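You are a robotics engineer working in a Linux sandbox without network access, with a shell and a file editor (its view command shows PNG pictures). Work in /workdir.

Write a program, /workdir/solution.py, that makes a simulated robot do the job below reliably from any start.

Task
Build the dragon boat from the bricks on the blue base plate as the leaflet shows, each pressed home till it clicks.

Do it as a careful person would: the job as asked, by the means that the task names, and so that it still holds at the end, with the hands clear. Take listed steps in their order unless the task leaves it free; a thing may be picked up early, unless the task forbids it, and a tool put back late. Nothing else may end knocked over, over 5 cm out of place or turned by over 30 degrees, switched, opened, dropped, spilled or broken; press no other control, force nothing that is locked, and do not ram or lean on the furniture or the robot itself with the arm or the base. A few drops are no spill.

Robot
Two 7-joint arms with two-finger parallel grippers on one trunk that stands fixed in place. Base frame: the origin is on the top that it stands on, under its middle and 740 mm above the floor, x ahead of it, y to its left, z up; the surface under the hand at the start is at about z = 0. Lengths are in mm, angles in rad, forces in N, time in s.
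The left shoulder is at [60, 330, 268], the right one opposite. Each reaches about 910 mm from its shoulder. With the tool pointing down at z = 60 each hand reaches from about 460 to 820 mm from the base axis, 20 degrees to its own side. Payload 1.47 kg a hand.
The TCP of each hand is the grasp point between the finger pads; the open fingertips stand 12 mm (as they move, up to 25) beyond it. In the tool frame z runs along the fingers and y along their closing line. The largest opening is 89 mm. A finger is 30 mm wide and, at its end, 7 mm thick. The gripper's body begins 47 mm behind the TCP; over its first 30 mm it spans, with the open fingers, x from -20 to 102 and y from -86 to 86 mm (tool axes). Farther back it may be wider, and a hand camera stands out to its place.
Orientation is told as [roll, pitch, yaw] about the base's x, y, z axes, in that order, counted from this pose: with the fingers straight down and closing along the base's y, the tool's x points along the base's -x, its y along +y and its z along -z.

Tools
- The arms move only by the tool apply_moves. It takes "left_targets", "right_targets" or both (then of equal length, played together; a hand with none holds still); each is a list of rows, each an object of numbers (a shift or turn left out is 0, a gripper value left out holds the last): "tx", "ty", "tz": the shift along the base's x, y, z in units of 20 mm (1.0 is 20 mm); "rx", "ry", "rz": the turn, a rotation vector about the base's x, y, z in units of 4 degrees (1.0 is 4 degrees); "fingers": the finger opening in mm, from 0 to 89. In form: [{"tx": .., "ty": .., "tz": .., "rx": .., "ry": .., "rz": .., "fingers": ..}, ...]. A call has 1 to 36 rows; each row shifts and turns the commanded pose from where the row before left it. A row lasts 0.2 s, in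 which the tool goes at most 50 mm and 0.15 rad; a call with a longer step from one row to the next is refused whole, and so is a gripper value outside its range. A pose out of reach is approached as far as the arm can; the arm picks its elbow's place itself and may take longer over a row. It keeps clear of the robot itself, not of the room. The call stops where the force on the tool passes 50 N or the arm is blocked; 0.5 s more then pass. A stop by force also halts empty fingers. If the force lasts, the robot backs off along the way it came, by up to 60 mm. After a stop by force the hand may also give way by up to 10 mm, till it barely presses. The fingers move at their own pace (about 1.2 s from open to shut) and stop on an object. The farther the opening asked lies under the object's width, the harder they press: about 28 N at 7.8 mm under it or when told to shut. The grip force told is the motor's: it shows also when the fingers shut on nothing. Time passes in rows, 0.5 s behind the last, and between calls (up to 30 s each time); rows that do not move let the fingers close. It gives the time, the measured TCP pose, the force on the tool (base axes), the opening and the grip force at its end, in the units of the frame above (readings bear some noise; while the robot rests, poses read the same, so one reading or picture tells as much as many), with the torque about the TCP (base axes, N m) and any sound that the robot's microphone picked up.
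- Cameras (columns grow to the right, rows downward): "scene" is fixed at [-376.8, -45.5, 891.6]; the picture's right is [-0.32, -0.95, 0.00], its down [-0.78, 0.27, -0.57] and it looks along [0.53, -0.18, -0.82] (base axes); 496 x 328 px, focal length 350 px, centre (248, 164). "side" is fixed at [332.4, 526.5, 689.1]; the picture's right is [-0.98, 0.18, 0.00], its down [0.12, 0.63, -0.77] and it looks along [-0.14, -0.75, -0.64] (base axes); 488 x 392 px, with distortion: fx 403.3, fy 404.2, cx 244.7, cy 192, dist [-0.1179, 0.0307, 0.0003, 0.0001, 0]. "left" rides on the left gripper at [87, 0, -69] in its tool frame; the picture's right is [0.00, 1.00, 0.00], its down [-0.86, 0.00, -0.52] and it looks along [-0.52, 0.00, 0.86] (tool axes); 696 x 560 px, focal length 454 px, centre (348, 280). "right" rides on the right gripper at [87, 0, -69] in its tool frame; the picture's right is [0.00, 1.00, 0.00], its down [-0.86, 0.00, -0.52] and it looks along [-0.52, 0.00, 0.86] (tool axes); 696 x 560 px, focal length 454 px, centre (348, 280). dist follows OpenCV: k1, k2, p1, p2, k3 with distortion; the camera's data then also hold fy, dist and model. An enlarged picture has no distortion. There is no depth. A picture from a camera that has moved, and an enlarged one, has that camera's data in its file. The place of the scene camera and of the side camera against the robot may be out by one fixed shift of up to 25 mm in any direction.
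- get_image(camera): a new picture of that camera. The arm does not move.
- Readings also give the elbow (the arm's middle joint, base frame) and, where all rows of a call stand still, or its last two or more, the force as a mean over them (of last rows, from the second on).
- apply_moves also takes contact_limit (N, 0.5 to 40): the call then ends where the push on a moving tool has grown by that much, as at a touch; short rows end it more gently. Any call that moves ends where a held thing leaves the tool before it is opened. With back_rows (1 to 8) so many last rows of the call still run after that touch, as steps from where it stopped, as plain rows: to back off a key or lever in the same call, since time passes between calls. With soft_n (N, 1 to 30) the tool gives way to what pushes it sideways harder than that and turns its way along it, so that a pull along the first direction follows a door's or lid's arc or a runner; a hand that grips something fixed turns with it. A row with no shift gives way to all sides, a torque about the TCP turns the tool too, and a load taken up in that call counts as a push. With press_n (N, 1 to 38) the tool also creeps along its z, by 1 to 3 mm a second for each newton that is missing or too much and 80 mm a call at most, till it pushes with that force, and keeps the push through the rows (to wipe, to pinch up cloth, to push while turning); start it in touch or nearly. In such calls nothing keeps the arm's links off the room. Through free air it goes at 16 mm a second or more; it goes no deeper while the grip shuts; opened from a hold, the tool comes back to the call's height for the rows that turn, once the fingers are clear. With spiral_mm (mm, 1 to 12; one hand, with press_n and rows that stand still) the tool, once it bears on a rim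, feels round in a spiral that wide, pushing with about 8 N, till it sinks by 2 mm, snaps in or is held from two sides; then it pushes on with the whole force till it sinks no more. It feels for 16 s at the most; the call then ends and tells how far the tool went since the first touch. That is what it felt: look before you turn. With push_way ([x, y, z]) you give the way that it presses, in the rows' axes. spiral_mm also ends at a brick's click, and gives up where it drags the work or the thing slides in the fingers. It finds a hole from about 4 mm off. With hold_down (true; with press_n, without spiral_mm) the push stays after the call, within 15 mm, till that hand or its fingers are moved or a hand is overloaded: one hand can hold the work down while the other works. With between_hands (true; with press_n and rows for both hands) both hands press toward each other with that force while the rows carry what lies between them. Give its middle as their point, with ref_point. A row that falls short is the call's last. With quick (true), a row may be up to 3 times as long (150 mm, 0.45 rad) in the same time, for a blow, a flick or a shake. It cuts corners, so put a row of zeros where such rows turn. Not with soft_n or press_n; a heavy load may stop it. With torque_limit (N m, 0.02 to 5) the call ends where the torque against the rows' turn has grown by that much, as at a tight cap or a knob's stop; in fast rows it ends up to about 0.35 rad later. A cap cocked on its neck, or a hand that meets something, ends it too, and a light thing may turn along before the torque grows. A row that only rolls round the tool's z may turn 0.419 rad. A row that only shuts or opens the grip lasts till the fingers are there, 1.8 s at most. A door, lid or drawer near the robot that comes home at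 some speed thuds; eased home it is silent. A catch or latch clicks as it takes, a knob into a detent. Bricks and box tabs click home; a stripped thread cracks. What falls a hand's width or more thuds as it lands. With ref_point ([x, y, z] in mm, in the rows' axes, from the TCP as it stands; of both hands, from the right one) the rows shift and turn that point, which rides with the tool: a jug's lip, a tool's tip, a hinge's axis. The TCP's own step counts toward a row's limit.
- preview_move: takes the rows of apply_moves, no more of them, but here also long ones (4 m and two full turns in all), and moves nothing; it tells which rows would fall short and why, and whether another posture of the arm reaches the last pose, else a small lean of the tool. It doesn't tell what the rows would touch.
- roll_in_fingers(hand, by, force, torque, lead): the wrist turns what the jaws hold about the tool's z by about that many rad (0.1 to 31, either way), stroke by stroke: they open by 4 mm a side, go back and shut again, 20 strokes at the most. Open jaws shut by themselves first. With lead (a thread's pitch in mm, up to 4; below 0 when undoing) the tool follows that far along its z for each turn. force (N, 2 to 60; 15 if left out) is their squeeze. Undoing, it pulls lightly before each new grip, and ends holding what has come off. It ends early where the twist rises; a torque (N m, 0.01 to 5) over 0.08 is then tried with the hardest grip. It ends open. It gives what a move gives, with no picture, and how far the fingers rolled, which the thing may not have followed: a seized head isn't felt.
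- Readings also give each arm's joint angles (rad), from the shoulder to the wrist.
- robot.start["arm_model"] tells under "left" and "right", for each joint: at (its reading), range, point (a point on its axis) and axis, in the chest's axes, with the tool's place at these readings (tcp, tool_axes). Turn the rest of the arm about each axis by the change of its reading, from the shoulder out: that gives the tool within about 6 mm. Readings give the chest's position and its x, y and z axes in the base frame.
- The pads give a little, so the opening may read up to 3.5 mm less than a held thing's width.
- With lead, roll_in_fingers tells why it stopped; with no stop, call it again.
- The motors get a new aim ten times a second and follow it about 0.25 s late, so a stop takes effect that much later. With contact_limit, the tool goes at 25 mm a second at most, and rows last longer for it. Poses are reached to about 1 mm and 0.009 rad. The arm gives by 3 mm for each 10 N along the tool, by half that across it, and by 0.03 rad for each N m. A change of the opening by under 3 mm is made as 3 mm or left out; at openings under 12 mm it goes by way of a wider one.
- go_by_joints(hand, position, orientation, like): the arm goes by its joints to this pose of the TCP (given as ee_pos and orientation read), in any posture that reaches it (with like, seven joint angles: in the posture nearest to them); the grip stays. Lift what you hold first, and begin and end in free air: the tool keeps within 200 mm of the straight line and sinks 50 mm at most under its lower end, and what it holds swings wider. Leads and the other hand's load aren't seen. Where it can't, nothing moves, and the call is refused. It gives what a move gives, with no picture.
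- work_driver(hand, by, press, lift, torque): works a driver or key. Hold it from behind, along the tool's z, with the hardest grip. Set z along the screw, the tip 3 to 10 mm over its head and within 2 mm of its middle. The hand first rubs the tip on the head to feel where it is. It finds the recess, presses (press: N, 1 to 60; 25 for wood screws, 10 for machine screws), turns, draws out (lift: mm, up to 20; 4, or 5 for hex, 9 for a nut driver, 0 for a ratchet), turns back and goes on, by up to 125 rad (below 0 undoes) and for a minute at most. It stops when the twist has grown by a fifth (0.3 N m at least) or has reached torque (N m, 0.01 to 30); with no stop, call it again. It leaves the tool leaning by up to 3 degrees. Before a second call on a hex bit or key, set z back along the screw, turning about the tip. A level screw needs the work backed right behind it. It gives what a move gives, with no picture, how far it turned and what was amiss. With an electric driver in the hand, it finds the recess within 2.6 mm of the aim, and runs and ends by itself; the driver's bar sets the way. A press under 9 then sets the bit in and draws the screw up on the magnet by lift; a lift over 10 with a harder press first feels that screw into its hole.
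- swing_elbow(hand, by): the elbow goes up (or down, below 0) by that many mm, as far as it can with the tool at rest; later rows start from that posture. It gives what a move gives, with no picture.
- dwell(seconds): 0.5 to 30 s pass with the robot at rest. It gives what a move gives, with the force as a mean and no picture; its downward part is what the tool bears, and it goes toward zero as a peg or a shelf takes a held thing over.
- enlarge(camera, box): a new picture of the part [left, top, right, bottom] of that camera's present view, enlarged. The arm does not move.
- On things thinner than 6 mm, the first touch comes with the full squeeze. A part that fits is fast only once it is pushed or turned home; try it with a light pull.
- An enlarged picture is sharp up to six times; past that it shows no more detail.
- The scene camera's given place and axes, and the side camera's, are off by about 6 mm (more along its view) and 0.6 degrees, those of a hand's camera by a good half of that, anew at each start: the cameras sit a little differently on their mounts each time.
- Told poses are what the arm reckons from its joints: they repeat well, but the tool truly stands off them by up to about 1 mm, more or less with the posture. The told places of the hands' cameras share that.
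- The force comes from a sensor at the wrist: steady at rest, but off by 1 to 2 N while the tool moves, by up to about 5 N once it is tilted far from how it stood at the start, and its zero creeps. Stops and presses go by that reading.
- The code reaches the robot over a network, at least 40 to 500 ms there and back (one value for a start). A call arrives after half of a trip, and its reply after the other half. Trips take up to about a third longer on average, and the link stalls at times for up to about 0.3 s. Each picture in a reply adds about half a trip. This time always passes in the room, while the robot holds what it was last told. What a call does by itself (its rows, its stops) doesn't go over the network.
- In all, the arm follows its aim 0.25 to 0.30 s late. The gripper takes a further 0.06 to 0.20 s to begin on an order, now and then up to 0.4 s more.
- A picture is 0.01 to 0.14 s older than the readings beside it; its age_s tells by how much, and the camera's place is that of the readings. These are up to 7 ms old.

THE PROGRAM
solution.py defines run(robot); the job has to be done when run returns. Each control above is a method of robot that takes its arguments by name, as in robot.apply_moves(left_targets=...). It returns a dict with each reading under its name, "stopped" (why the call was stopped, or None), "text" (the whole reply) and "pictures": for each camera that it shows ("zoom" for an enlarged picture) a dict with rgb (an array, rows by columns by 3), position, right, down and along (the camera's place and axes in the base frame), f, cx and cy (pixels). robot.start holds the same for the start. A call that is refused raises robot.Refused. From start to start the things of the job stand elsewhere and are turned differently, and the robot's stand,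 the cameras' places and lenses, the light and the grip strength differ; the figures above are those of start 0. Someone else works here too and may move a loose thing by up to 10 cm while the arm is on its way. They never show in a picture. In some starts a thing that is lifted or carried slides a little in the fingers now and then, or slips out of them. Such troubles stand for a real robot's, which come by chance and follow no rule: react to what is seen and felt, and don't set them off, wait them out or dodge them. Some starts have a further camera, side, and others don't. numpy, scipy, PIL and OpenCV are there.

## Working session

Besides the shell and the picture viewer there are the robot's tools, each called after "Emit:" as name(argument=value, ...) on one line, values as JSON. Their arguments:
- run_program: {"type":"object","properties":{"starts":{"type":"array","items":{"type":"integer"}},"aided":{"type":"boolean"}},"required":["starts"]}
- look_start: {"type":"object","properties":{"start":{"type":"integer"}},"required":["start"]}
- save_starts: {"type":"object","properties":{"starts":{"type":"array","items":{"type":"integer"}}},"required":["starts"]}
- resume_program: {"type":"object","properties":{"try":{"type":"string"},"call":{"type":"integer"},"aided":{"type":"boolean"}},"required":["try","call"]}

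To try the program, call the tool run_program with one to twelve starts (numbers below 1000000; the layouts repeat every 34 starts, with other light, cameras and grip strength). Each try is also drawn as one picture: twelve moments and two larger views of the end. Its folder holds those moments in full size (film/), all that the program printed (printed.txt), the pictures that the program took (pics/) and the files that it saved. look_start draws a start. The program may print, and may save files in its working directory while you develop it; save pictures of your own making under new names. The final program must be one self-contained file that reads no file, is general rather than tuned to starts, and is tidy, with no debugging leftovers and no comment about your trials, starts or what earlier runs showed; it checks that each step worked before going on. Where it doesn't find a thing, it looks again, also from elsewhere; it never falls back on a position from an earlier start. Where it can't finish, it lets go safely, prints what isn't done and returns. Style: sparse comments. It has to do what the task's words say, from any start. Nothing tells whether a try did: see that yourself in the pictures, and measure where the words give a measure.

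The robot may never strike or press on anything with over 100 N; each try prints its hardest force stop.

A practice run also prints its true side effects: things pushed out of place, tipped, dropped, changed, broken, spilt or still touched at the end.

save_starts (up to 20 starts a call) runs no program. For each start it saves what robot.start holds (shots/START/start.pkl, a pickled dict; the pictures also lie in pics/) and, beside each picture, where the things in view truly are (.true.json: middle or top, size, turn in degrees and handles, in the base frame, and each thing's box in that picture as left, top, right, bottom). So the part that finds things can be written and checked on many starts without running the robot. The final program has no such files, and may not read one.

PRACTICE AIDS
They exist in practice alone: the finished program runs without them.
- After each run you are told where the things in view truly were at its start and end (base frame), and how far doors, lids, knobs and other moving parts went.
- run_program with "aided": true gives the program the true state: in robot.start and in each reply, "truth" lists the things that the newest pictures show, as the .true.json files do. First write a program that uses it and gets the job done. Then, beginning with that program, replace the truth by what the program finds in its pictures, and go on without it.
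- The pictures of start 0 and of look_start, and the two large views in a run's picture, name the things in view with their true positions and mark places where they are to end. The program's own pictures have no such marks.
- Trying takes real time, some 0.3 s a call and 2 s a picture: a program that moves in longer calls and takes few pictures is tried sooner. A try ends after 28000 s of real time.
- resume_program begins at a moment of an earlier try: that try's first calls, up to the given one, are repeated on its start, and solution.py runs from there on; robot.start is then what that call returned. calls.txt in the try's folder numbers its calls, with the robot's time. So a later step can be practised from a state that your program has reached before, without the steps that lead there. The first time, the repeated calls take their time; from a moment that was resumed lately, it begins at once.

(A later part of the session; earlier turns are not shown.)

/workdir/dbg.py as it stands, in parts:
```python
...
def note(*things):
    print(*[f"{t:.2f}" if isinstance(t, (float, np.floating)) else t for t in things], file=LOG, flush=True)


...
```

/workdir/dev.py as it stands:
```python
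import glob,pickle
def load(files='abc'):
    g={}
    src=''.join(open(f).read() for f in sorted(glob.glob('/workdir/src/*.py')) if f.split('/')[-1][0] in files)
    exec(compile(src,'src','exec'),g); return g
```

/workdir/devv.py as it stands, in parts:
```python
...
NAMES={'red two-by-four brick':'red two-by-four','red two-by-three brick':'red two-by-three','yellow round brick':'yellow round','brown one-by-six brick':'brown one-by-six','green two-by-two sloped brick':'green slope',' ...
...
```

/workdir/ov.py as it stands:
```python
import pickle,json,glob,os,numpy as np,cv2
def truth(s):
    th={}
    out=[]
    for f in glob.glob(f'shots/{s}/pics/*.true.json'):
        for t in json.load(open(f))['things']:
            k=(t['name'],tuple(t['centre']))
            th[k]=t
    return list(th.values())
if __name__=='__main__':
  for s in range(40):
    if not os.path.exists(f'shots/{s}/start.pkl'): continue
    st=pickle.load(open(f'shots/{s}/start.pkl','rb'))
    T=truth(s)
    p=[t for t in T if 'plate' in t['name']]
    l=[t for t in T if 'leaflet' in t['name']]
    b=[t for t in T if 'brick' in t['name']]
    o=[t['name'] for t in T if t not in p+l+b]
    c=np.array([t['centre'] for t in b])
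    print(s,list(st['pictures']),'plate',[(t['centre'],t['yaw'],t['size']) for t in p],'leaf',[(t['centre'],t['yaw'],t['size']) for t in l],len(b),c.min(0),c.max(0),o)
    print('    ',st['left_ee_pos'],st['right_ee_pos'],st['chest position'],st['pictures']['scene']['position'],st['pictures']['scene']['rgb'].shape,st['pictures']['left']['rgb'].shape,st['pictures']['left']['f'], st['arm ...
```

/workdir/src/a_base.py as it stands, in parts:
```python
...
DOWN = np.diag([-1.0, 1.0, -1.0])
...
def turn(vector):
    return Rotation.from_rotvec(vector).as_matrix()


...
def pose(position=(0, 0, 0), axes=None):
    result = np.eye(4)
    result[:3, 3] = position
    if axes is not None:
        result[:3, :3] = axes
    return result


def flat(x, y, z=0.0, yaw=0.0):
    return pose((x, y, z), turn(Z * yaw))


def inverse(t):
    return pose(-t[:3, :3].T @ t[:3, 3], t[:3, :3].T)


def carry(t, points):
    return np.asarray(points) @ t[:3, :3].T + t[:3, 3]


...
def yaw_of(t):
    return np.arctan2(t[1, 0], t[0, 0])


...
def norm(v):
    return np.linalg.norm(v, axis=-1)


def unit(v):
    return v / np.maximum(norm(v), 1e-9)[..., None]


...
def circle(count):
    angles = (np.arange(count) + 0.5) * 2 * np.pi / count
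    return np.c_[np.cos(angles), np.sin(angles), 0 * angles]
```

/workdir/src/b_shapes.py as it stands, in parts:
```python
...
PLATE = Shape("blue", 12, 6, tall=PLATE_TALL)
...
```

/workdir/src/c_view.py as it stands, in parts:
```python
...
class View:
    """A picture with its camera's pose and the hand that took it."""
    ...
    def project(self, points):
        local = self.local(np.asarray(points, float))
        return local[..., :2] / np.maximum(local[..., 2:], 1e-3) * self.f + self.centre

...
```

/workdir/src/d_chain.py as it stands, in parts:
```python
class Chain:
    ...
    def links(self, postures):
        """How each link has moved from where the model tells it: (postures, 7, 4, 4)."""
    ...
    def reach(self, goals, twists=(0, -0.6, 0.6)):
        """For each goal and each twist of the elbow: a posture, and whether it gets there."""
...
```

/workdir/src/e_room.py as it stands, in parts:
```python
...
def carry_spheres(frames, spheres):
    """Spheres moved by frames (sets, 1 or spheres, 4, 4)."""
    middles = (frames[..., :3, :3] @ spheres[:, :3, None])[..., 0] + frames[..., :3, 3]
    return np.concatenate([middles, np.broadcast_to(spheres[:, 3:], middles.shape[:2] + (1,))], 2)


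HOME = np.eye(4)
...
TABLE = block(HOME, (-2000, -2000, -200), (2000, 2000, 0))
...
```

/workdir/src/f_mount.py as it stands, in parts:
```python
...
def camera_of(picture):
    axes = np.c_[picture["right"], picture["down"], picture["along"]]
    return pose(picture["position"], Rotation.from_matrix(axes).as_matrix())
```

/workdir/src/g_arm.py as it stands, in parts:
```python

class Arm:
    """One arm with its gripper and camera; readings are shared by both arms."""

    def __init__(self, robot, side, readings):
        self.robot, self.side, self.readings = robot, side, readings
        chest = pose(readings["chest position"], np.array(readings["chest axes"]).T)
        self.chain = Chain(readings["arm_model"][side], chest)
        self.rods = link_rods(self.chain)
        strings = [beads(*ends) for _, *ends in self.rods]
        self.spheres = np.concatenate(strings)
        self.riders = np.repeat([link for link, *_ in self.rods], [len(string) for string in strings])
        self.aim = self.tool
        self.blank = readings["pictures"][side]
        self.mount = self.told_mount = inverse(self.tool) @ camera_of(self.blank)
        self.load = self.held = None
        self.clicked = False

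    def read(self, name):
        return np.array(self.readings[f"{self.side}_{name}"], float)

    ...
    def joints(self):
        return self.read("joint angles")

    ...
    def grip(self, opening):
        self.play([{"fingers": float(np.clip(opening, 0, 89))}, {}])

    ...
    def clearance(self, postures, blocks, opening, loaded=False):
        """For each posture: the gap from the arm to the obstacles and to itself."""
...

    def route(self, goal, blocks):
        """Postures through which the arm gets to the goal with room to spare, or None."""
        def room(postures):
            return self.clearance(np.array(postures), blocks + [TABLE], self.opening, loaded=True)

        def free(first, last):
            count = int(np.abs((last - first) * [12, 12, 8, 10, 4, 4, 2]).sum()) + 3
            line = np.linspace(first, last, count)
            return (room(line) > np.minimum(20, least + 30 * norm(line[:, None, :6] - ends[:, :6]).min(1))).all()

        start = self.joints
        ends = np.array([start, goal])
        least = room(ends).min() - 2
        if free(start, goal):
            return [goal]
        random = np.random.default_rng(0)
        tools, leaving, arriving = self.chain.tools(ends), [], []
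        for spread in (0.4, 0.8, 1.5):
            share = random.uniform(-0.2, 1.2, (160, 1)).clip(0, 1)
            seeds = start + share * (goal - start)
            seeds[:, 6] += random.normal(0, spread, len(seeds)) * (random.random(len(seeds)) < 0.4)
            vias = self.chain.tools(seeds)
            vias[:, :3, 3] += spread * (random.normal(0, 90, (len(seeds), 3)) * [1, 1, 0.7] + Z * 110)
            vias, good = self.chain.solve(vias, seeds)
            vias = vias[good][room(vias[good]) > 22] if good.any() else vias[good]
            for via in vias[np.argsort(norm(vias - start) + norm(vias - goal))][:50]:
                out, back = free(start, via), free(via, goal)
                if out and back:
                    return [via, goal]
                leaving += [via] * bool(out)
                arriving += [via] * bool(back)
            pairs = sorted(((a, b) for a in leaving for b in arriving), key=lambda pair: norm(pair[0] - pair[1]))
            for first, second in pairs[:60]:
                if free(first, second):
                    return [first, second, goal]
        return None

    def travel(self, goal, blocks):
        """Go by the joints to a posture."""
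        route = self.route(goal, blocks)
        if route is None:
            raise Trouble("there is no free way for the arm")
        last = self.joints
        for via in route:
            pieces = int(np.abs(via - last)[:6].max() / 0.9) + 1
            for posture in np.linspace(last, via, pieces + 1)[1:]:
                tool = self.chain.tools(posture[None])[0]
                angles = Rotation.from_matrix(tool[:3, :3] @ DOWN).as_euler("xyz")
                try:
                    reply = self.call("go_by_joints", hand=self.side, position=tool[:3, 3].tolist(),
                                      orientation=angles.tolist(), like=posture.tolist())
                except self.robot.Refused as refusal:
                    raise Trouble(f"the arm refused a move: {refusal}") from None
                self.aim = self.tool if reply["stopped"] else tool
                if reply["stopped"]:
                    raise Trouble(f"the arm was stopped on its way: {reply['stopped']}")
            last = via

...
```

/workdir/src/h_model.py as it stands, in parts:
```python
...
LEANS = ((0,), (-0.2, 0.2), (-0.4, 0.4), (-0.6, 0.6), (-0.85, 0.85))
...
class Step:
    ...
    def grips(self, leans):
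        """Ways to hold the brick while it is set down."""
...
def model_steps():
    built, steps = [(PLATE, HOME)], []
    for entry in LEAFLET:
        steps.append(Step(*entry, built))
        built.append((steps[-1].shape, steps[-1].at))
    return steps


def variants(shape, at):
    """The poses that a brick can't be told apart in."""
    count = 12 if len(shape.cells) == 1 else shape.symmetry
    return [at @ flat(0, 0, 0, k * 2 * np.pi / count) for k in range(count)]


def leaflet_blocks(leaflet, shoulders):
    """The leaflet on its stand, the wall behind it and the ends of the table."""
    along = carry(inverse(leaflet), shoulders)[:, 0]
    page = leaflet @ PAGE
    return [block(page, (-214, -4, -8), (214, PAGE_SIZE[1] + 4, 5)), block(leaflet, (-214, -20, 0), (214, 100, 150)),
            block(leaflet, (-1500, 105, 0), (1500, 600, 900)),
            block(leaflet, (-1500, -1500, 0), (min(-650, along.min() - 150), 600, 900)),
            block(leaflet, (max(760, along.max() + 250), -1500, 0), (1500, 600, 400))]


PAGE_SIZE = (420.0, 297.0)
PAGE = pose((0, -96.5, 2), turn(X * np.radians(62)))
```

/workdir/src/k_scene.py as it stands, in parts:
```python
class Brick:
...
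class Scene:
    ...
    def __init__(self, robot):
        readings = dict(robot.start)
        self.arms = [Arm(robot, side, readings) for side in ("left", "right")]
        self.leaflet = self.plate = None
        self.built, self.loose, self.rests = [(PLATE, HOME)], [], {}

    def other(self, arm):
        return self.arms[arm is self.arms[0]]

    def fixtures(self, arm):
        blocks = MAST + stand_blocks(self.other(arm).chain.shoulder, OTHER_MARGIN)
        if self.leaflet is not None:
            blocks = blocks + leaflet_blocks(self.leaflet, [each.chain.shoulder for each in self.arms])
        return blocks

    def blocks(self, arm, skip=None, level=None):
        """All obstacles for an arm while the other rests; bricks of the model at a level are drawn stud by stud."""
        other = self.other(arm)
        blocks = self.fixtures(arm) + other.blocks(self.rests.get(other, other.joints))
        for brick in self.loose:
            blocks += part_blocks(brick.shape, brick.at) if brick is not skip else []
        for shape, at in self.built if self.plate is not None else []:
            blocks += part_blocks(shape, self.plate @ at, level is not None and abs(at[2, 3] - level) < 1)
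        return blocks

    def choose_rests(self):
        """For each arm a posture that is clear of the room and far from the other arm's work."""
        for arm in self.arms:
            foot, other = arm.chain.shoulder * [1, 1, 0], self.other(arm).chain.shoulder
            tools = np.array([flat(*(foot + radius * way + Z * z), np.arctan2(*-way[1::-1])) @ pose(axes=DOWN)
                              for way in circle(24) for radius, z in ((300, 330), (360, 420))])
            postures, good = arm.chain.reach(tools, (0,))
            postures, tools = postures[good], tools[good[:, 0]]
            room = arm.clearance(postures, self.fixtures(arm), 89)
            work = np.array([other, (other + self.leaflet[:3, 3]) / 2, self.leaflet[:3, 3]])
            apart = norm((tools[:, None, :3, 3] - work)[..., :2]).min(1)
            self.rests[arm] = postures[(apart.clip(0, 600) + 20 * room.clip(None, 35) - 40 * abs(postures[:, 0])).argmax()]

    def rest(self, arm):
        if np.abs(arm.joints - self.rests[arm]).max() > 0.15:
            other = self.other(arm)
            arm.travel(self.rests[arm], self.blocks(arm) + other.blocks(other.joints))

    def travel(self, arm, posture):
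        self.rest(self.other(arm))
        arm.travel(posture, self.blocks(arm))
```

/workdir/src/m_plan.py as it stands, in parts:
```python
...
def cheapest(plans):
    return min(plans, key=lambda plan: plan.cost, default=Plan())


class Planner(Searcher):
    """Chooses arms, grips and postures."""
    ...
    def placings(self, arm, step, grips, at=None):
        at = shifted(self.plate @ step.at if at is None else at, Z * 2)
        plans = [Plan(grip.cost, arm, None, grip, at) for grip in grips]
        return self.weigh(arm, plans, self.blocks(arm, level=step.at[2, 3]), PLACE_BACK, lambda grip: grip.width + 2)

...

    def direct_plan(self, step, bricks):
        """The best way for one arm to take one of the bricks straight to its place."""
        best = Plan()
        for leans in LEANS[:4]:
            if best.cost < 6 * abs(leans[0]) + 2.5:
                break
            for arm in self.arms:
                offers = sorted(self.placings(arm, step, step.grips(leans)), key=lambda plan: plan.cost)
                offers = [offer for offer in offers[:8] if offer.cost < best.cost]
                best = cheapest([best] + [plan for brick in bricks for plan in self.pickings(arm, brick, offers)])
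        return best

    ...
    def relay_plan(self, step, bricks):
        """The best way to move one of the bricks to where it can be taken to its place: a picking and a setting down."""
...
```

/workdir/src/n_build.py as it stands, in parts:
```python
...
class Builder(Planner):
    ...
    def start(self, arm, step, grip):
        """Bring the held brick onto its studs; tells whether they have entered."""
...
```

```bash
cd /workdir && python - <<'EOF'
s=open('src/k_scene.py').read()
old=s[s.index("            foot, other = arm.chain.shoulder"):s.index("    def rest(self, arm):")]
new='''            foot, other = arm.chain.shoulder * [1, 1, 0], self.other(arm).chain.shoulder
            ways = [way for way in circle(24) if way @ unit(foot - other * [1, 1, 0]) > -0.3]
            tools = np.array([flat(*(foot + radius * way + Z * z), np.arctan2(*-way[1::-1])) @ pose(axes=DOWN)
                              for way in ways for radius, z in ((240, 380), (300, 330), (360, 420))])
            postures, good = arm.chain.reach(tools, (0,))
            postures, tools = postures[good], tools[good[:, 0]]
            room = arm.clearance(postures, self.fixtures(arm), 89)
            work = np.array([other, (other + self.leaflet[:3, 3]) / 2, self.leaflet[:3, 3]])
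            apart = norm((tools[:, None, :3, 3] - work)[..., :2]).min(1)
            merit = apart.clip(0, 600) + 20 * room.clip(None, 30) - 60 * np.abs(postures[:, 0])
            self.rests[arm] = postures[merit.argmax()]

'''
s=s.replace(old,new)
open('src/k_scene.py','w').write(s)
EOF
cat > t14.py <<'EOF'
from devv import *
import ov
class FakeRobot:
    def __init__(s,st): s.start=st
def from_truth(J,T):
    for t in T:
        at=flat(*t['centre'][:2],0,np.radians(t['yaw']))
        if 'plate' in t['name']: J.plate=at
        elif 'leaflet' in t['name']: J.leaflet=at
        elif t['name'] in NAMES and not any(norm(b.at[:3,3]-at[:3,3])<5 for b in J.loose): J.loose.append(Brick(NAMES[t['name']],at))
def setq(a,q): a.readings[a.side+'_joint angles']=q
def go(J,a,q):
    o=J.other(a);txt=''
    if np.abs(o.joints-J.rests[o]).max()>.1:
        if o.route(J.rests[o],J.blocks(o)+a.blocks(a.joints)) is None: txt+='!r'
        setq(o,J.rests[o])
    if a.route(q,J.blocks(a)) is None: txt+='!'
    setq(a,q);return txt
if __name__=='__main__':
  for s in map(int,sys.argv[1:]):
    if s==25: continue
    st=pickle.load(open(f'shots/{s}/start.pkl','rb'));J=Planner(FakeRobot(st));from_truth(J,ov.truth(s));J.choose_rests();t0=time.time();out=[]
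    for a in J.arms: setq(a,J.rests[a]);out.append(f'{J.rests[a][0]:.1f}')
    if hasattr(J,'choose_heading'): J.choose_heading(model_steps())
    for step in model_steps():
        bricks=[b for b in J.loose if b.name==step.name]
        if not bricks: out.append('none');J.built.append((step.shape,step.at));continue
        p=J.direct_plan(step,bricks);txt=''
        if p.cost>8:
            r,down=J.relay_plan(step,bricks);txt=f'({p.cost:.0f})'
            if r.cost+2<p.cost: txt+=go(J,r.arm,r.posture)+go(J,r.arm,down.posture);r.brick.at=down.at;txt+=f'{r.arm.side[0]}{r.grip.lean or ""}>';p=J.direct_plan(step,bricks)
        if p.arm: txt+=go(J,p.arm,p.posture)+go(J,p.arm,cheapest(J.placings(p.arm,step,[p.grip])).posture)
        out.append(txt+(f'{p.arm.side[0].upper()}{p.cost:.0f}'+(f'/{p.grip.lean}' if p.grip.lean else '')+'s'*p.grip.by_stud if p.arm else 'FAIL'))
        J.loose.remove(p.brick or bricks[0]);J.built.append((step.shape,step.at))
    print(s,' '.join(out),f'{time.time()-t0:.0f}s',flush=True)
EOF
export OMP_NUM_THREADS=1 OPENBLAS_NUM_THREADS=1; (python t14.py $(seq 0 16) > o1.txt 2>&1 &  python t14.py $(seq 17 33) > o2.txt 2>&1; wait; cat o1.txt o2.txt)
```

```text
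0 3.0 -0.7 R4/-0.2 R5/-0.4 R2 R8/0.6 R4/-0.2 !L6/0.2 (inf)!l-0.2>!R7/0.4 R2 R5/-0.4 R5/-0.4 R4/-0.2 (inf)FAIL (inf)FAIL 14s
1 -1.2 -0.4 R2 L2 L2 L2 R3 R5 R5 R4/0.2 L2 L2 R4/-0.2 L3 L7s 3s
2 0.1 -0.9 L2 !R4 R2 R4/0.2 R2 L4 L5 R2 R3 R3 R3 R7 (inf)r-0.6>R6s 9s
3 3.0 -1.4 R4/-0.2 R5/-0.4 R2 R5/-0.4 R6/-0.4 R6 R7/0.4 R2 R5/-0.4 R5/-0.4 R4/-0.2 (inf)FAIL (inf)FAIL 3s
4 -0.9 -0.7 R2 L2 L2 R2 R7/-0.6 R5 R7/0.4 R4 L2 R4/-0.2 R6/0.4 R3 (inf)r-0.2>R5s 5s
5 -1.2 -0.4 L2 L4/-0.2 R2 L3/-0.2 R5 R5 R6/0.2 L2 R4/-0.2 R3 R2 R3 L8s 4s
6 -0.7 -0.9 R2 R2 L2 L5/-0.4 L2 R5 R7/0.2 R2 R5/-0.4 R4 R6/-0.4 R3 R5s 4s
7 0.1 -0.7 !!R7/-0.6 (inf)r-0.4>R5/-0.4 R5/-0.4 R5/-0.2 R5/-0.2 R6/0.2 R8/-0.2 R5/-0.4 R4/-0.2 R5/-0.4 R4/0.2 R5/-0.2 (inf)r0.2>R6s 11s
8 -0.7 -0.9 R2 (inf)l-0.4>R2 R2 R3 R5/-0.4 R5 L6 R6/0.4 L2 R3 R3 R3 R6s 4s
9 -0.9 -0.7 L4/-0.2 L5/-0.4 R4 R6/-0.4 R3 R6 R8/0.4 L4/-0.2 R2 R3 R2 L3 L6s 4s
10 -1.7 0.1 L4 L7/-0.6 R3 L4 R2 L5 R8/0.4 R2 R2 R2 (10)L10/-0.6 L4 (inf)l-0.6>R5s 7s
11 -1.4 -0.1 L2 L5/-0.4 L2 R2 R2 R5 L5 R2 R2 R2 R2 R4/-0.2 L7s 2s
12 -0.7 3.0 L2 L2 !R2 !rL2 !R2 !rL4 !R5 !rL2 !L6 !R2 R2 !rL3 L5s 25s
13 -0.9 -0.7 R2 L4/-0.2 L2 R2 R2 R5 R7/0.4 R2 R3 R7/-0.6 L2 R3 (inf)l-0.4>R5s 7s
14 -0.9 -0.7 L2 L3 R5/-0.2 (8)l>R2 R2 L5 R7/0.4 R2 R2 R3/-0.2 R3 R3 R6s 4s
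15 -0.4 -1.2 !!L6/-0.4 L7/-0.4 L2 R3/-0.2 R5/-0.4 R5 R6 R3 R5/-0.4 R6/0.4 R3 (inf)FAIL (inf)FAIL 9s
16 0.1 -0.7 R2 R3 R2 R4 R2 R5 R5 R2 R3 R5/0.4 R2 R4 (inf)l-0.2>R6s 4s
17 3.0 -0.7 R2 R6/-0.6 R2 !L2 !rR2 !L5 !rR5 R2 R2 R2 R2 R3 (inf)!l-0.4>L5s 18s
18 0.1 -0.7 L2 R3 R2 R3 R2 R5 (inf)r0.2>R5 R2 R2 L2 R5/-0.2 L3 none 4s
19 -0.7 3.0 L2 L2 L2 L3/-0.2 L2 L4 R5 !rL7/-0.6 !R2 !rL2 !R2 !rL3 L5s 17s
20 0.1 -0.9 R3 !!R5/-0.2 R3 R4/-0.2 R2 R5 R7/0.2 R4/-0.2 R2 R2 L2 L3 (inf)r-0.4>L5s 8s
21 0.1 -0.7 R7/-0.6 (inf)!r-0.4>!R2 R2 R2 R2 !!L7/0.4 R7/-0.2 R2 L2 R6/-0.4 R5/0.4 L4 R7s 12s
22 -0.7 3.0 L2 !R4 !rL2 !R2 R5/-0.4 !rL4 L8 !R2 !rL2 L2 !R2 !rL3 L6s 23s
23 -0.7 -0.9 R3 L5/-0.2 R2 L5/-0.4 L2 R6/0.2 (inf)l0.2>R4 R3 L2 R6/-0.4 L3 R3 L6s 5s
24 -0.9 -0.7 L3 L3 R2 R5/-0.4 R3 L5 R5 L2 R4/-0.2 L2 R2 R3 R5s 3s
26 -0.7 -0.9 L2 L6/-0.4 R2 L2 (8)L8/-0.6 R4 R7/0.2 L2 L2 R3 L2 L3 (inf)l-0.2>L5s 4s
27 -1.2 -0.1 L3 L2 R2 R2 L2 R5 R5 R5 R2 R5/-0.2 R2 L5/-0.4 (inf)l-0.4>R5s 7s
28 0.1 -0.7 R3 R3/-0.2 L2 R4 R2 R5 L5 R2 R5/-0.4 R2 L6/-0.2 L3 R6s 5s
29 -0.9 -0.7 R2 L5/-0.2 R2 L4 R5/-0.2 L5 R7/0.4 R3 R2 R3 L2 L4 (inf)r-0.2>L5s 4s
30 -0.9 3.0 L2 L3/0.2 !R2 !rL2 L2 !R4 !rL7/0.2 !R7/0.4 !rL2 !R4 R2 !rL3 L5s 26s
31 0.1 -0.9 L2 R5/0.4 R2 L2 R4/-0.2 R5 !R8/-0.4 R2 R2 R2 R2 L4 (inf)r-0.4>L5s 8s
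32 -0.7 3.0 !R2 !rL3 L2 !R2 R2 !rL5 !R6/0.2 !rL4/-0.2 !R2 R2 R2 R3 !rL6s 19s
33 -1.7 -0.1 L2 L7/-0.6 R2 R2 R6/0.2 L4 L5 L2 R3 R3 R3 L5/-0.2 (inf)r-0.2>R6s 6s
```

```bash
cd /workdir && python - <<'EOF'
s=open('src/k_scene.py').read()
s=s.replace('''            ways = [way for way in circle(24) if way @ unit(foot - other * [1, 1, 0]) > -0.3]
''','''            ways = [turn(Z * heading * np.sign(foot[1] - other[1])) @ X for heading in np.arange(-0.2, 2.5, 0.25)]
''')
open('src/k_scene.py','w').write(s)
s=open('src/g_arm.py').read()
old=s[s.index("    def route(self, goal, blocks):"):s.index("    def travel(self, goal, blocks):")]
new='''    def route(self, goal, blocks):
        """Postures through which the arm gets to the goal with room to spare, or None."""
        def room(postures):
            return self.clearance(postures, blocks + [TABLE], self.opening, loaded=True)

        def toward(first, last):
            """How far the arm gets on the line between two postures."""
            line = np.linspace(first, last, int(np.abs((last - first) * SWING).sum()) + 3)
            wanted = np.minimum(20, (least + 2 * norm((line[:, None] - ends) * SWING)).min(1))
            blocked = np.flatnonzero(room(line) < wanted)
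            return (line[max(0, blocked[0] - 2)], False) if len(blocked) else (last, True)

        def grow(tree, target):
            nearest = min(tree, key=lambda path: norm((path[-1] - target) * SWING))
            reached, arrived = toward(nearest[-1], target)
            tree.append(nearest + [reached])
            return tree[-1], arrived

        ends = np.array([self.joints, goal])
        least = room(ends) - 2
        trees, random = [[[ends[0]]], [[ends[1]]]], np.random.default_rng(0)
        for count in range(600):
            near, far = trees[count % 2], trees[1 - count % 2]
            target = near[0][0]
            if count:
                target = target + random.uniform(-0.5, 1) * (far[0][0] - target)
                target += random.normal(0, 1, 7) * [1, 1, 0.7, 1, 0.4, 0.8, 1.5] * min(1.0, 0.2 + count / 100)
            out, _ = grow(near, target.clip(self.chain.low + 0.05, self.chain.high - 0.05))
            back, arrived = grow(far, out[-1])
            if arrived:
                path, short = (out + back[::-1])[::1 - 2 * (count % 2)], [ends[0]]
                while path:
                    last = next((k for k in range(len(path) - 1, 0, -1) if toward(short[-1], path[k])[1]), 0)
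                    short, path = short + [path[last]], path[last + 1:]
                return short[1:]
        return None

'''
s=s.replace(old,new)
s=s.replace('''

class Arm:''','''

SWING = np.array([12, 12, 8, 10, 4, 4, 2])


class Arm:''')
open('src/g_arm.py','w').write(s)
s=open('t14.py').read()
s=s.replace("    if a.route(q,J.blocks(a)) is None: txt+='!'\n","    r=a.route(q,J.blocks(a));txt+='!' if r is None else '^'*(len(r)-1)\n")
open('t14.py','w').write(s)
EOF
export OMP_NUM_THREADS=1 OPENBLAS_NUM_THREADS=1; (python t14.py $(seq 0 16) > o1.txt 2>&1 &  python t14.py $(seq 17 33) > o2.txt 2>&1; wait; cat o1.txt o2.txt | grep -e '!' -e '\^\^\^' -e FAIL -e Error)
```

```text
0 0.2 -0.6 R4/-0.2 ^^^^R5/-0.4 R2 ^R8/0.6 R4/-0.2 R6 (inf)!^l-0.2>!r^^^R7/0.4 R2 R5/-0.4 R5/-0.4 R4/-0.2 (inf)FAIL (inf)FAIL 16s
2 0.2 -0.8 L2 ^^^R4 R2 ^^^R4/0.2 R2 L4 ^^^L5 R2 R3 R3 R3 R7 (inf)^r-0.6>R6s 4s
3 -0.1 -1.6 !L4/-0.2 !rR5/-0.4 !^L3/-0.2 !rR5/-0.4 R6/-0.4 R6 R7/0.6 ^^R2 R5/-0.4 R5/-0.4 R4/-0.2 (inf)FAIL (inf)FAIL 20s
7 0.2 -0.8 ^^^^R7/-0.6 (inf)^^r-0.4>R5/-0.4 R5/-0.4 R5/-0.2 R5/-0.2 R6/0.2 ^R8/-0.4 R5/-0.4 R4/-0.2 R5/-0.4 R4/0.2 R5/-0.2 (inf)^r0.2>R6s 6s
9 -1.0 -0.5 L4/-0.2 ^^^L5/-0.4 ^^R4 R6/-0.4 R3 R6 R8/0.4 L4/-0.2 R2 R3 R2 L3 L6s 2s
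12 -0.6 0.2 L2 L2 R2 R3 R2 L4 R5 ^^R4 ^^^^L6 R2 R2 L3 L5s 3s
15 -0.3 -1.1 ^^^^^^^L6/-0.4 L7/-0.4 L2 R3/-0.2 R5/-0.4 R5 R6 R3 R5/-0.4 ^^R6/0.4 R3 (inf)FAIL (inf)FAIL 5s
17 0.2 -0.5 R2 ^^^^R6/-0.6 R2 L2 R2 ^^^L5 R5 R2 R2 R2 R2 ^^R3 (inf)l-0.4>L5s 6s
18 0.2 -0.8 L2 R3 R2 R3 R2 R5 (inf)^^^^r0.2>R5 R2 R2 ^L2 R5/-0.2 L3 none 3s
19 -0.8 0.2 L2 L2 L2 L3/-0.2 ^R4/-0.2 L4 R5 L7/-0.6 R2 L2 ^^^R2 L3 L5s 3s
20 0.2 -0.8 R3 ^^^^^R5/-0.2 R3 R4/-0.2 R2 R5 R7/0.2 R4/-0.2 R2 R2 L2 ^^^L3 (inf)^^r-0.4>^L5s 4s
21 0.2 -0.8 R7/-0.6 (inf)^^^r-0.4>^^^R2 R2 R2 R2 ^^^^^^^L7/0.4 R7/-0.2 R2 ^L2 R6/-0.4 R5/0.4 ^L4 R7s 9s
28 0.2 -0.8 R3 ^^R3/-0.2 L2 R4 R2 R5 ^L5 R2 ^R5/-0.4 R2 L6/-0.2 ^^L3 ^^^R5s 3s
30 -0.8 0.2 L2 ^^L3/0.2 R2 L2 L2 R4 ^^^L7/0.2 R7/0.4 L2 ^^^R4 R2 L3 L5s 3s
31 0.2 -0.8 L2 R5/0.4 R2 ^L2 R4/-0.2 R5 ^^^^R8/-0.4 ^^R2 R2 R2 ^R2 ^L4 (inf)r-0.4>^^L5s 4s
33 -1.3 -0.3 ^L2 L7/-0.6 R2 R2 ^^R6/0.2 ^^L4 ^^^^L5 L2 R3 R3 R3 R3 L8s 3s
```

```bash
cd /workdir && cat > t15.py <<'EOF'
from t14 import *
for s in (0,3,7,15):
    st=pickle.load(open(f'shots/{s}/start.pkl','rb'));J=Planner(FakeRobot(st));from_truth(J,ov.truth(s));J.choose_rests()
    print(s,J.leaflet[:3,3],np.degrees(yaw_of(J.leaflet)),J.plate[:3,3])
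    for a in J.arms:
        print('  ',J.rests[a],a.chain.tools(J.rests[a][None])[0][:3,3],a.clearance(J.rests[a][None],J.fixtures(a),89),carry(inverse(J.leaflet),a.chain.shoulder), a.joints,a.clearance(a.joints[None],J.fixtures(a),89))
EOF
python t15.py
```

```text
0 [448.  83.   0.] -46.99999999999999 [ 191. -188.    0.]
   [ 0.2  -0.78 -0.    2.24 -0.    1.68 -0.  ] [295.2  282.3  379.76] [-10.75] [-445.33 -115.38  268.1 ] [ 0.88  0.14  0.02  1.59 -0.    1.41 -2.24] [60.]
   [-0.55 -0.35 -0.    1.84 -0.    1.65  0.  ] [ 366.79 -518.16  419.98] [60.] [  37.37 -565.5   268.1 ] [ 1.82 -0.61 -1.58  1.95 -0.64  1.26 -2.67] [60.]
3 [ 558. -260.    0.] -89.00000000000001 [ 248. -290.    0.]
   [-0.05 -0.78 -0.    2.24 -0.    1.68 -0.  ] [299.79 341.9  379.76] [15.05] [-598.5  -487.63  268.1 ] [ 0.45  0.19  0.3   1.56 -0.06  1.4  -2.39] [24.01]
   [-1.55 -0.61 -0.    2.29  0.    1.46 -0.  ] [  66.24 -630.03  330.  ] [60.] [  61.4  -499.15  268.1 ] [-1.51 -0.27 -0.03  2.05 -0.01  1.35  1.6 ] [60.]
7 [467.  49.   0.] -42.0 [ 187. -229.    0.]
   [ 0.2  -0.61 -0.    2.29  0.    1.46  0.  ] [353.88 270.39 330.  ] [-60.35] [-490.58  -63.61  268.2 ] [ 0.66  0.29  0.14  1.63 -0.04  1.23 -2.34] [33.85]
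   [-0.8  -0.35  0.    1.84  0.    1.65  0.  ] [ 310.54 -588.25  419.98] [60.] [ -49.05 -554.17  268.2 ] [-1.04 -0.47  0.45  2.14  0.2   1.43  2.48] [60.]
15 [519. -85.   0.] -86.0 [161.  21.   0.]
   [-0.3  -0.78 -0.    2.24 -0.    1.68 -0.  ] [289.36 400.95 379.75] [60.] [-446.01 -428.93  267.7 ] [ 0.49  0.16  0.22  1.52 -0.04  1.47 -2.43] [60.]
   [-1.05 -0.35 -0.    1.84 -0.    1.65 -0.  ] [ 239.12 -642.26  419.98] [60.] [ 212.38 -474.97  267.7 ] [-0.97 -0.61  0.41  2.2   0.23  1.52  2.5 ] [60.]
```

```bash
cd /workdir && cat > t15.py <<'EOF'
from t14 import *
st=pickle.load(open(f'shots/0/start.pkl','rb'));J=Planner(FakeRobot(st))
for a in J.arms:
  print(a.chain.axes[0],a.chain.low,a.chain.high)
  for q in ([0,0,0,0,0,0,0],[0,-.1,0,.8,0,1.6,0],[0,-.1,0,.9,0,1.2,0],[0,-.1,0,1.,0,1.,0],[0,-.2,0,1.,0,1.9,0],[-1.2,-.1,0,1.,0,1.4,0]):
    q=np.array([q],float);L=a.chain.links(q);T=a.chain.tools(q)[0];S=carry_spheres(L[:,a.riders],a.spheres)[0]
    print(q[0],T[:3,3].round(),T[:3,2],carry(L[0,3],a.chain.points[3]).round(),carry(L[0,5],a.chain.points[5]).round())
for s in range(34):
    if s==25: continue
    st=pickle.load(open(f'shots/{s}/start.pkl','rb'));print(s,[np.round(st['pictures'][k]['position']) for k in ('scene','side') if k in st['pictures']],end='; ')
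EOF
python t15.py
```

```text
[ 0.  0. -1.] [-3.05 -2.02 -3.05 -0.05 -3.05 -1.66 -3.05] [3.05 2.06 3.05 3.16 3.05 3.11 3.05]
[0. 0. 0. 0. 0. 0. 0.] [ -41.  330. 1150.] [0. 0. 1.] [112. 330. 561.] [ 35. 330. 904.]
[ 0.  -0.1  0.   0.8  0.   1.6  0. ] [479. 330. 769.] [ 0.75 -0.   -0.67] [ 83. 330. 565.] [244. 330. 877.]
[ 0.  -0.1  0.   0.9  0.   1.2  0. ] [531. 330. 825.] [ 0.91 -0.   -0.42] [ 83. 330. 565.] [275. 330. 859.]
[ 0.  -0.1  0.   1.   0.   1.   0. ] [561. 330. 831.] [ 0.95 -0.   -0.32] [ 83. 330. 565.] [303. 330. 838.]
[ 0.  -0.2  0.   1.   0.   1.9  0. ] [419. 330. 669.] [ 0.43 -0.   -0.9 ] [ 53. 330. 566.] [245. 330. 860.]
[-1.2 -0.1  0.   1.   0.   1.4  0. ] [233. 775. 731.] [ 0.27  0.69 -0.67] [ 68. 351. 565.] [148. 557. 838.]
[0. 0. 1.] [-3.05 -2.02 -3.05 -0.05 -3.05 -1.66 -3.05] [3.05 2.06 3.05 3.16 3.05 3.11 3.05]
[0. 0. 0. 0. 0. 0. 0.] [ -41. -330. 1150.] [-0. -0.  1.] [ 112. -330.  561.] [  35. -330.  904.]
[ 0.  -0.1  0.   0.8  0.   1.6  0. ] [ 479. -330.  769.] [ 0.75  0.   -0.67] [  83. -330.  565.] [ 244. -330.  877.]
[ 0.  -0.1  0.   0.9  0.   1.2  0. ] [ 531. -330.  826.] [ 0.91  0.   -0.42] [  83. -330.  565.] [ 275. -330.  859.]
[ 0.  -0.1  0.   1.   0.   1.   0. ] [ 561. -330.  831.] [ 0.95  0.   -0.32] [  83. -330.  565.] [ 303. -330.  839.]
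[ 0.  -0.2  0.   1.   0.   1.9  0. ] [ 419. -330.  669.] [ 0.43  0.   -0.9 ] [  53. -330.  566.] [ 245. -330.  860.]
[-1.2 -0.1  0.   1.   0.   1.4  0. ] [ 233. -775.  731.] [ 0.27 -0.7  -0.67] [  68. -351.  565.] [ 148. -557.  839.]
0 [array([-377.,  -46.,  892.]), array([332., 526., 689.])]; 1 [array([288., 921., 617.]), array([  49.,   20., 1016.])]; 2 [array([1247., -802.,  839.]), array([-431.,  260.,  664.])]; 3 [array([ 459., -883.,  860.]), array([-453.,  457., 1042.])]; 4 [array([385., 648., 789.]), array([-170., -415.,  790.])]; 5 [array([503., 722., 908.]), array([ -70., -404.,  921.])]; 6 [array([-192., -378.,  891.]), array([ 623., -450.,  803.])]; 7 [array([-902.,  -72.,  780.]), array([-283.,  433.,  614.])]; 8 [array([523., 479., 735.]), array([  51., -215., 1030.])]; 9 [array([859., 201., 787.]), array([-124., -107., 1391.])]; 10 [array([743., 845., 683.]), array([-637.,  998.,  948.])]; 11 [array([657., 890., 694.]), array([-219., -399.,  696.])]; 12 [array([805., 486., 823.]), array([ 256., 1057., 1086.])]; 13 [array([ 88., 772., 704.]), array([ 803., -330.,  784.])]; 14 [array([1020.,   46., 1114.]), array([-207.,  256., 1052.])]; 15 [array([ 764., -618.,  670.]), array([ -21.,  116., 1037.])]; 16 [array([ 678., -751.,  666.]), array([894.,  15., 667.])]; 17 [array([  360., -1024.,   649.]), array([ 994., -215.,  647.])]; 18 [array([ 553., -952.,  609.]), array([-374.,  470.,  791.])]; 19 [array([1251.,   27., 1061.]), array([ 638., 1410., 1340.])]; 20 [array([ 916., -614.,  790.]), array([  537., -1189.,  1019.])]; 21 [array([  328., -1159.,   818.]), array([ 781., -599.,  630.])]; 22 [array([1114.,  294., 1100.]), array([ 632., 1060., 1092.])]; 23 [array([651., 631., 650.]), array([ 42., 782., 650.])]; 24 [array([722., 532., 877.]), array([ -30.,    6.,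 1227.])]; 26 [array([306., 773., 671.]), array([-100.,   43., 1038.])]; 27 [array([ 42., 874., 606.]), array([ 960.,  627., 1010.])]; 28 [array([ 819., -579.,  878.]), array([  604., -1349.,  1446.])]; 29 [array([730., 647., 764.]), array([-103.,  216., 1104.])]; 30 [array([ 823., -254.,  899.]), array([-420.,  -50.,  898.])]; 31 [array([-45., 121., 780.]), array([  608., -1108.,  1031.])]; 32 [array([ 686., 1269.,  810.]), array([908., 323., 832.])]; 33 [array([296., 880., 727.]), array([ -75., -541.,  865.])]; 
```

```bash
cd /workdir && cat > t15.py <<'EOF'
from t14 import *
ims=[]
for s in range(40):
    if s==25: continue
    P=pickle.load(open(f'shots/{s}/start.pkl','rb'))['pictures']
    for a in P:
      for b in ('scene','side'):
        if a==b or b not in P: continue
        p=P[a];l=(np.array(P[b]['position'])-p['position'])@np.c_[p['right'],p['down'],p['along']]
        u=l[:2]/l[2]*p['f']+[p['cx'],p['cy']]
        if l[2]>0 and 0<u[0]<p['rgb'].shape[1] and 0<u[1]<p['rgb'].shape[0]:
            print(s,a,b,u,l[2]);im=p['rgb'][...,::-1].copy();cv2.circle(im,tuple(int(x) for x in u),12,(0,0,255),1);ims.append(cv2.resize(im,(400,300)))
if ims: cv2.imwrite('o.png',np.hstack(ims[:3]))
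EOF
python t15.py
```

```text
28 side scene [482.85 101.15] 863.66184
```

View /workdir/o.png

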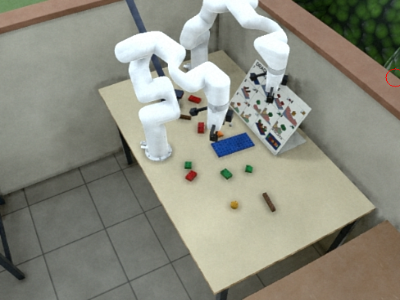

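```bash
cd /workdir && python - <<'EOF'
s=open('src/k_scene.py').read()
old=s[s.index("    def choose_rests(self):"):s.index("    def travel(self, arm, posture):")]
new='''    def rest(self, arm):
        if np.abs(arm.joints - arm.rest).max() > 0.15:
            other = self.other(arm)
            arm.travel(arm.rest, self.blocks(arm) + other.blocks(other.joints))

'''
s=s.replace(old,new)
s=s.replace("self.built, self.loose, self.rests = [(PLATE, HOME)], [], {}","self.built, self.loose = [(PLATE, HOME)], []")
s=s.replace("other.blocks(self.rests.get(other, other.joints))","other.blocks(other.rest)")
open('src/k_scene.py','w').write(s)
s=open('src/g_arm.py').read()
s=s.replace('''        self.aim = self.tool
        self.blank''','''        self.rest = np.array([1.2 * np.sign(self.chain.shoulder[1] * self.chain.axes[0, 2]), -0.2, 0, 0.9, 0, 2.0, 0])
        self.aim = self.tool
        self.blank''')
open('src/g_arm.py','w').write(s)
s=open('src/h_model.py').read()
s=s.replace("(1500, 600, 900)","(1500, 900, WALL_TALL)").replace("600, 900)),","900, WALL_TALL)),")
s=s.replace("PAGE_SIZE = (420.0, 297.0)","WALL_TALL = 520.0\nPAGE_SIZE = (420.0, 297.0)")
open('src/h_model.py','w').write(s)
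s=open('src/m_plan.py').read()
s=s.replace('''    def direct_plan(self, step, bricks):''','''    def choose_heading(self, steps):
        """The plate looks the same from both ends: let the boat head the way that is easier to build."""
        totals, plates = [], variants(PLATE, self.plate)
        for self.plate in plates:
            totals.append(0.0)
            for step in steps:
                offers = [offer for arm in self.arms for leans in LEANS[:3] for offer in self.placings(arm, step, step.grips(leans))]
                totals[-1] += min(cheapest(offers).cost, 100)
                self.built.append((step.shape, step.at))
            del self.built[1:]
        self.plate = plates[int(np.argmin(totals))]
        return totals

    def direct_plan(self, step, bricks):''')
open('src/m_plan.py','w').write(s)
s=open('t14.py').read()
s=s.replace("J.choose_rests();","").replace("J.rests[o]","o.rest").replace("setq(a,J.rests[a]);out.append(f'{J.rests[a][0]:.1f}')","setq(a,a.rest)").replace("J.choose_heading(model_steps())","out.append(str(np.round(J.choose_heading(model_steps()))))")
open('t14.py','w').write(s)
s=open('e7.py').read()
s=s.replace("    J.choose_rests()\n","    steps=model_steps();note(J.choose_heading(steps))\n").replace("for step in model_steps():","for step in steps:")
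open('e7.py','w').write(s)
EOF
export OMP_NUM_THREADS=1 OPENBLAS_NUM_THREADS=1; (python t14.py $(seq 0 16) > o1.txt 2>&1 &  python t14.py $(seq 17 33) > o2.txt 2>&1; wait; cat o1.txt o2.txt )
```

```text
0 [245.  51.] ^R5/-0.4 ^^^^^^^L4/-0.2 R5/-0.4 ^^^L4/0.2 R4/-0.2 ^^^^^^L7/-0.4 ^^^L6/0.2 R5/-0.4 R2 R3 R2 ^^L3 (inf)^r-0.2>R6s 17s
1 [32. 32.] ^R2 L2 L2 ^L2 ^R3 R5 R5 ^L3 ^R2 R2 R4/-0.2 L3 L6s 6s
2 [39. 36.] !^L2 !r^^^R4 R3 !^^^L3 !rR2 !^L5 ^^^L5 !rR3 !L2 !rR2 R3 !^^^L5 (inf)!rr-0.6>!L5s 79s
3 [247.  53.] ^R5/-0.4 R4 R5/-0.4 R4/-0.2 R6/-0.4 R7/0.4 R6 ^^^R5/-0.4 R2 R2 ^^R3 !L3 !rR6s 16s
4 [32. 32.] ^R2 ^L2 L2 ^R2 R7/-0.6 ^R5 R7/0.4 ^L4 ^L2 L2 R6/-0.4 R3 (inf)^r-0.2>R5s 8s
5 [32. 32.] ^^L2 L4/-0.2 ^R2 ^L3/-0.2 ^^L4 ^R5 R6/0.2 ^L2 R4/-0.2 R3 R2 R3 ^^L6s 7s
6 [32. 32.] ^R2 R2 ^L2 L5/-0.4 L2 ^R5 R7/0.2 R2 R5/-0.4 R4 R6/-0.4 R3 R5s 7s
7 [159. 254.] ^^^^R7/-0.6 (inf)^r-0.4>R5/-0.4 ^^^L5/-0.4 ^^R5/-0.2 R5/-0.2 R6/0.2 R8/-0.2 R5/-0.4 R4/-0.2 R5/-0.4 R4/0.2 R5/-0.2 (inf)^^^^^^^^l>^^^^R6s 22s
8 [32. 32.] ^R2 (inf)^l-0.4>^R2 R2 ^^R3 R5/-0.4 R5 L6 R6/0.4 ^^L2 R3 R3 R3 R6s 6s
9 [32. 32.] ^L4/-0.2 ^^^L5/-0.4 R4/0.2 R6/-0.4 R3 R6 R8/0.4 ^L4/-0.2 R2 R3 R2 ^L3 L6s 6s
10 [32. 32.] L4 L7/-0.6 R3 L4 ^R2 ^L5 ^^^^L6 R2 R2 R2 (10)^^L10/-0.6 L4 (inf)^l-0.6>R5s 8s
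11 [32. 32.] L2 L5/-0.4 L2 ^R2 R2 R4 L5 L2 ^R2 R2 R2 R4/-0.2 L7s 5s
12 [32. 32.] L2 L2 ^R2 L2 ^R2 L4 ^R5 ^^L2 ^^^^L6 ^R2 R2 L3 L5s 8s
13 [32. 32.] R2 ^L4/-0.2 L2 ^R2 ^^R2 R5 R7/0.4 R2 R3 ^^R7/-0.6 L2 ^R3 (inf)^l-0.4>R5s 8s
14 [32. 32.] ^^L2 L3 ^R4/-0.4 (8)^^l>^R2 ^^R2 ^^L5 R7/0.4 ^L2 L2 R3/-0.2 R3 ^R3 ^R5s 7s
15 [226. 133.] ^^^^L6/-0.6 L7/-0.4 ^R2 R4/0.2 R5/-0.4 R6/-0.2 ^^L5 R8/0.6 R5/-0.4 ^^^^^R6/-0.6 R3 R3 R7s 13s
16 [39. 37.] ^R3 R2 R3 R3 R2 R5 R5 R3 R2 R5/-0.4 R2 R3 (inf)!^^l-0.2>!rR6s 18s
17 [32. 32.] R2 ^^^^R6/-0.6 R2 ^L2 R2 ^^^L5 R5 R2 R2 R2 R2 R3 (inf)^^l-0.4>L5s 10s
18 [32. 32.] !L2 L3 !rR2 R3 R2 R5 (inf)^^^^r0.2>R5 R2 R2 R2 R5/-0.2 !L3 none 25s
19 [32. 32.] L2 L2 L2 L3/-0.2 L3/-0.2 L4 ^R5 L7/-0.6 ^R2 L2 ^^^R2 L3 L5s 8s
20 [37. 41.] R3 ^^^^^R5/-0.2 R3 !^L3 !rR2 R5 R7/0.2 R4/-0.2 R2 R2 !L2 ^^^L3 (inf)!r^^r-0.4>R5s 32s
21 [32. 32.] R7/-0.6 (inf)^^^^r-0.4>^^^R2 R2 R2 R2 !^^^^L7/0.4 !rR7/-0.2 R2 !L2 !rR6/-0.4 R5/0.4 !^L4 !rR7s 49s
22 [32. 32.] L2 ^R3 L2 ^R2 R5/-0.4 L4 ^^^R7 R2 L2 L2 ^R2 L3 L6s 9s
23 [32. 32.] ^R3 ^L5/-0.2 ^R2 L5/-0.4 L2 R6/0.2 (11)^^^l0.2>^R4 R3 ^L2 R6/-0.4 L3 ^R3 R5s 8s
24 [32. 32.] ^L3 L3 ^R2 ^^L4/-0.4 R3 ^L5 R5 ^^^^L2 R4/-0.2 ^L2 ^R2 R3 ^^^^R5s 7s
26 [32. 32.] ^L2 L6/-0.4 ^R2 L2 (8)^l-0.2>L2 ^R4 R7/0.2 L2 L2 R3 ^L2 L3 (inf)^^r-0.2>R5s 8s
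27 [32. 32.] L2 L2 L2 ^R2 ^L2 R5 ^R5 ^^^L3 R2 R5/-0.2 ^R2 ^L6/-0.4 (inf)^^l-0.4>R5s 7s
28 [32. 32.] R3 ^R3/-0.2 !L2 !rR4 R2 R5 !^L5 !rR2 ^R5/-0.4 R2 !L6/-0.2 ^^L3 !r^^^R6s 40s
29 [32. 32.] ^R2 L5/-0.2 R2 ^L4 R5/-0.2 ^L5 ^R7/0.4 R3 R2 R3 ^^L2 L4 (inf)^r-0.2>^L5s 7s
30 [32. 32.] L2 ^^L3/0.2 ^R2 L2 L2 ^R4 ^^L7/0.2 L5/-0.4 L2 ^^^^^R4 R2 L3 L6s 10s
31 [32. 32.] !L2 !rR5/0.4 R2 !L2 !rR4/-0.2 R5 !^L6 !rR2 R2 R2 R2 R4 (inf)^r-0.4>!L5s 48s
32 [32. 33.] ^R2 L3 L2 ^R2 R2 L5 ^^^R6/0.2 L4/-0.2 ^R2 R2 R2 R3 L6s 8s
33 [32. 32.] ^L2 L7/-0.6 L2 R2 ^^^L3 L4 ^^^^^L5 L2 R3 R3 R3 R3 L8s 7s
```

```bash
cd /workdir && cat > t15.py <<'EOF'
from t14 import *
ims=[]
for s in range(34):
    if s==25: continue
    st=pickle.load(open(f'shots/{s}/start.pkl','rb'));J=Planner(FakeRobot(st));from_truth(J,ov.truth(s))
    y=yaw_of(J.leaflet);T=flat(*J.leaflet[:2,3],0,round(y/(np.pi/4))*np.pi/4)
    print(s,round(np.degrees(y)),carry(inverse(T),[a.chain.shoulder for a in J.arms])[:,:2].round().tolist(),end='; ')
    if s in (2,3,18,21):
        p=st['pictures']['scene'];v=View(p,camera_of(p),HOME,0);im=cv2.resize(p['rgb'][...,::-1],None,fx=1.5,fy=1.5)
        for u in (-600,-650,-700,-750,-800):
            for z,c in ((0,(0,0,255)),(495,(0,255,0))):
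                q=(v.project(carry(T,[[u,-700,z],[u,150,z]]))*1.5).astype(int);cv2.line(im,tuple(q[0]),tuple(q[1]),c,1)
        ims.append(cv2.resize(im,(700,int(700*im.shape[0]/im.shape[1]))))
h=min(i.shape[0] for i in ims);cv2.imwrite('o.png',np.vstack([np.hstack([i[:h] for i in ims[:2]]),np.hstack([i[:h] for i in ims[2:]])]))
EOF
python t15.py
```

```text
0 -47 [[-449.0, -100.0], [18.0, -566.0]]; 1 -89 [[-186.0, -511.0], [474.0, -511.0]]; 2 -50 [[-558.0, -80.0], [-91.0, -547.0]]; 3 -89 [[-590.0, -498.0], [70.0, -498.0]]; 4 -93 [[-295.0, -486.0], [365.0, -486.0]]; 5 -92 [[-205.0, -487.0], [455.0, -487.0]]; 6 -89 [[-347.0, -477.0], [313.0, -477.0]]; 7 -42 [[-487.0, -89.0], [-20.0, -556.0]]; 8 -90 [[-388.0, -526.0], [272.0, -526.0]]; 9 -84 [[-259.0, -495.0], [401.0, -495.0]]; 10 -87 [[-41.0, -453.0], [619.0, -453.0]]; 11 -90 [[-80.0, -524.0], [580.0, -524.0]]; 12 -135 [[124.0, -625.0], [591.0, -158.0]]; 13 -95 [[-317.0, -508.0], [343.0, -508.0]]; 14 -89 [[-273.0, -486.0], [387.0, -486.0]]; 15 -86 [[-415.0, -459.0], [245.0, -459.0]]; 16 -41 [[-530.0, -138.0], [-64.0, -605.0]]; 17 -51 [[-459.0, -87.0], [8.0, -554.0]]; 18 -45 [[-541.0, -108.0], [-74.0, -575.0]]; 19 -135 [[143.0, -615.0], [610.0, -148.0]]; 20 -45 [[-615.0, -108.0], [-148.0, -574.0]]; 21 -46 [[-509.0, -103.0], [-42.0, -570.0]]; 22 -134 [[165.0, -600.0], [632.0, -133.0]]; 23 -90 [[-381.0, -520.0], [279.0, -520.0]]; 24 -86 [[-264.0, -501.0], [396.0, -501.0]]; 26 -90 [[-352.0, -523.0], [308.0, -523.0]]; 27 -89 [[-139.0, -503.0], [521.0, -503.0]]; 28 -44 [[-543.0, -95.0], [-77.0, -562.0]]; 29 -84 [[-259.0, -483.0], [401.0, -483.0]]; 30 -132 [[233.0, -584.0], [700.0, -117.0]]; 31 -48 [[-558.0, -84.0], [-91.0, -551.0]]; 32 -137 [[137.0, -604.0], [604.0, -137.0]]; 33 -83 [[-126.0, -441.0], [534.0, -441.0]]; 
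```

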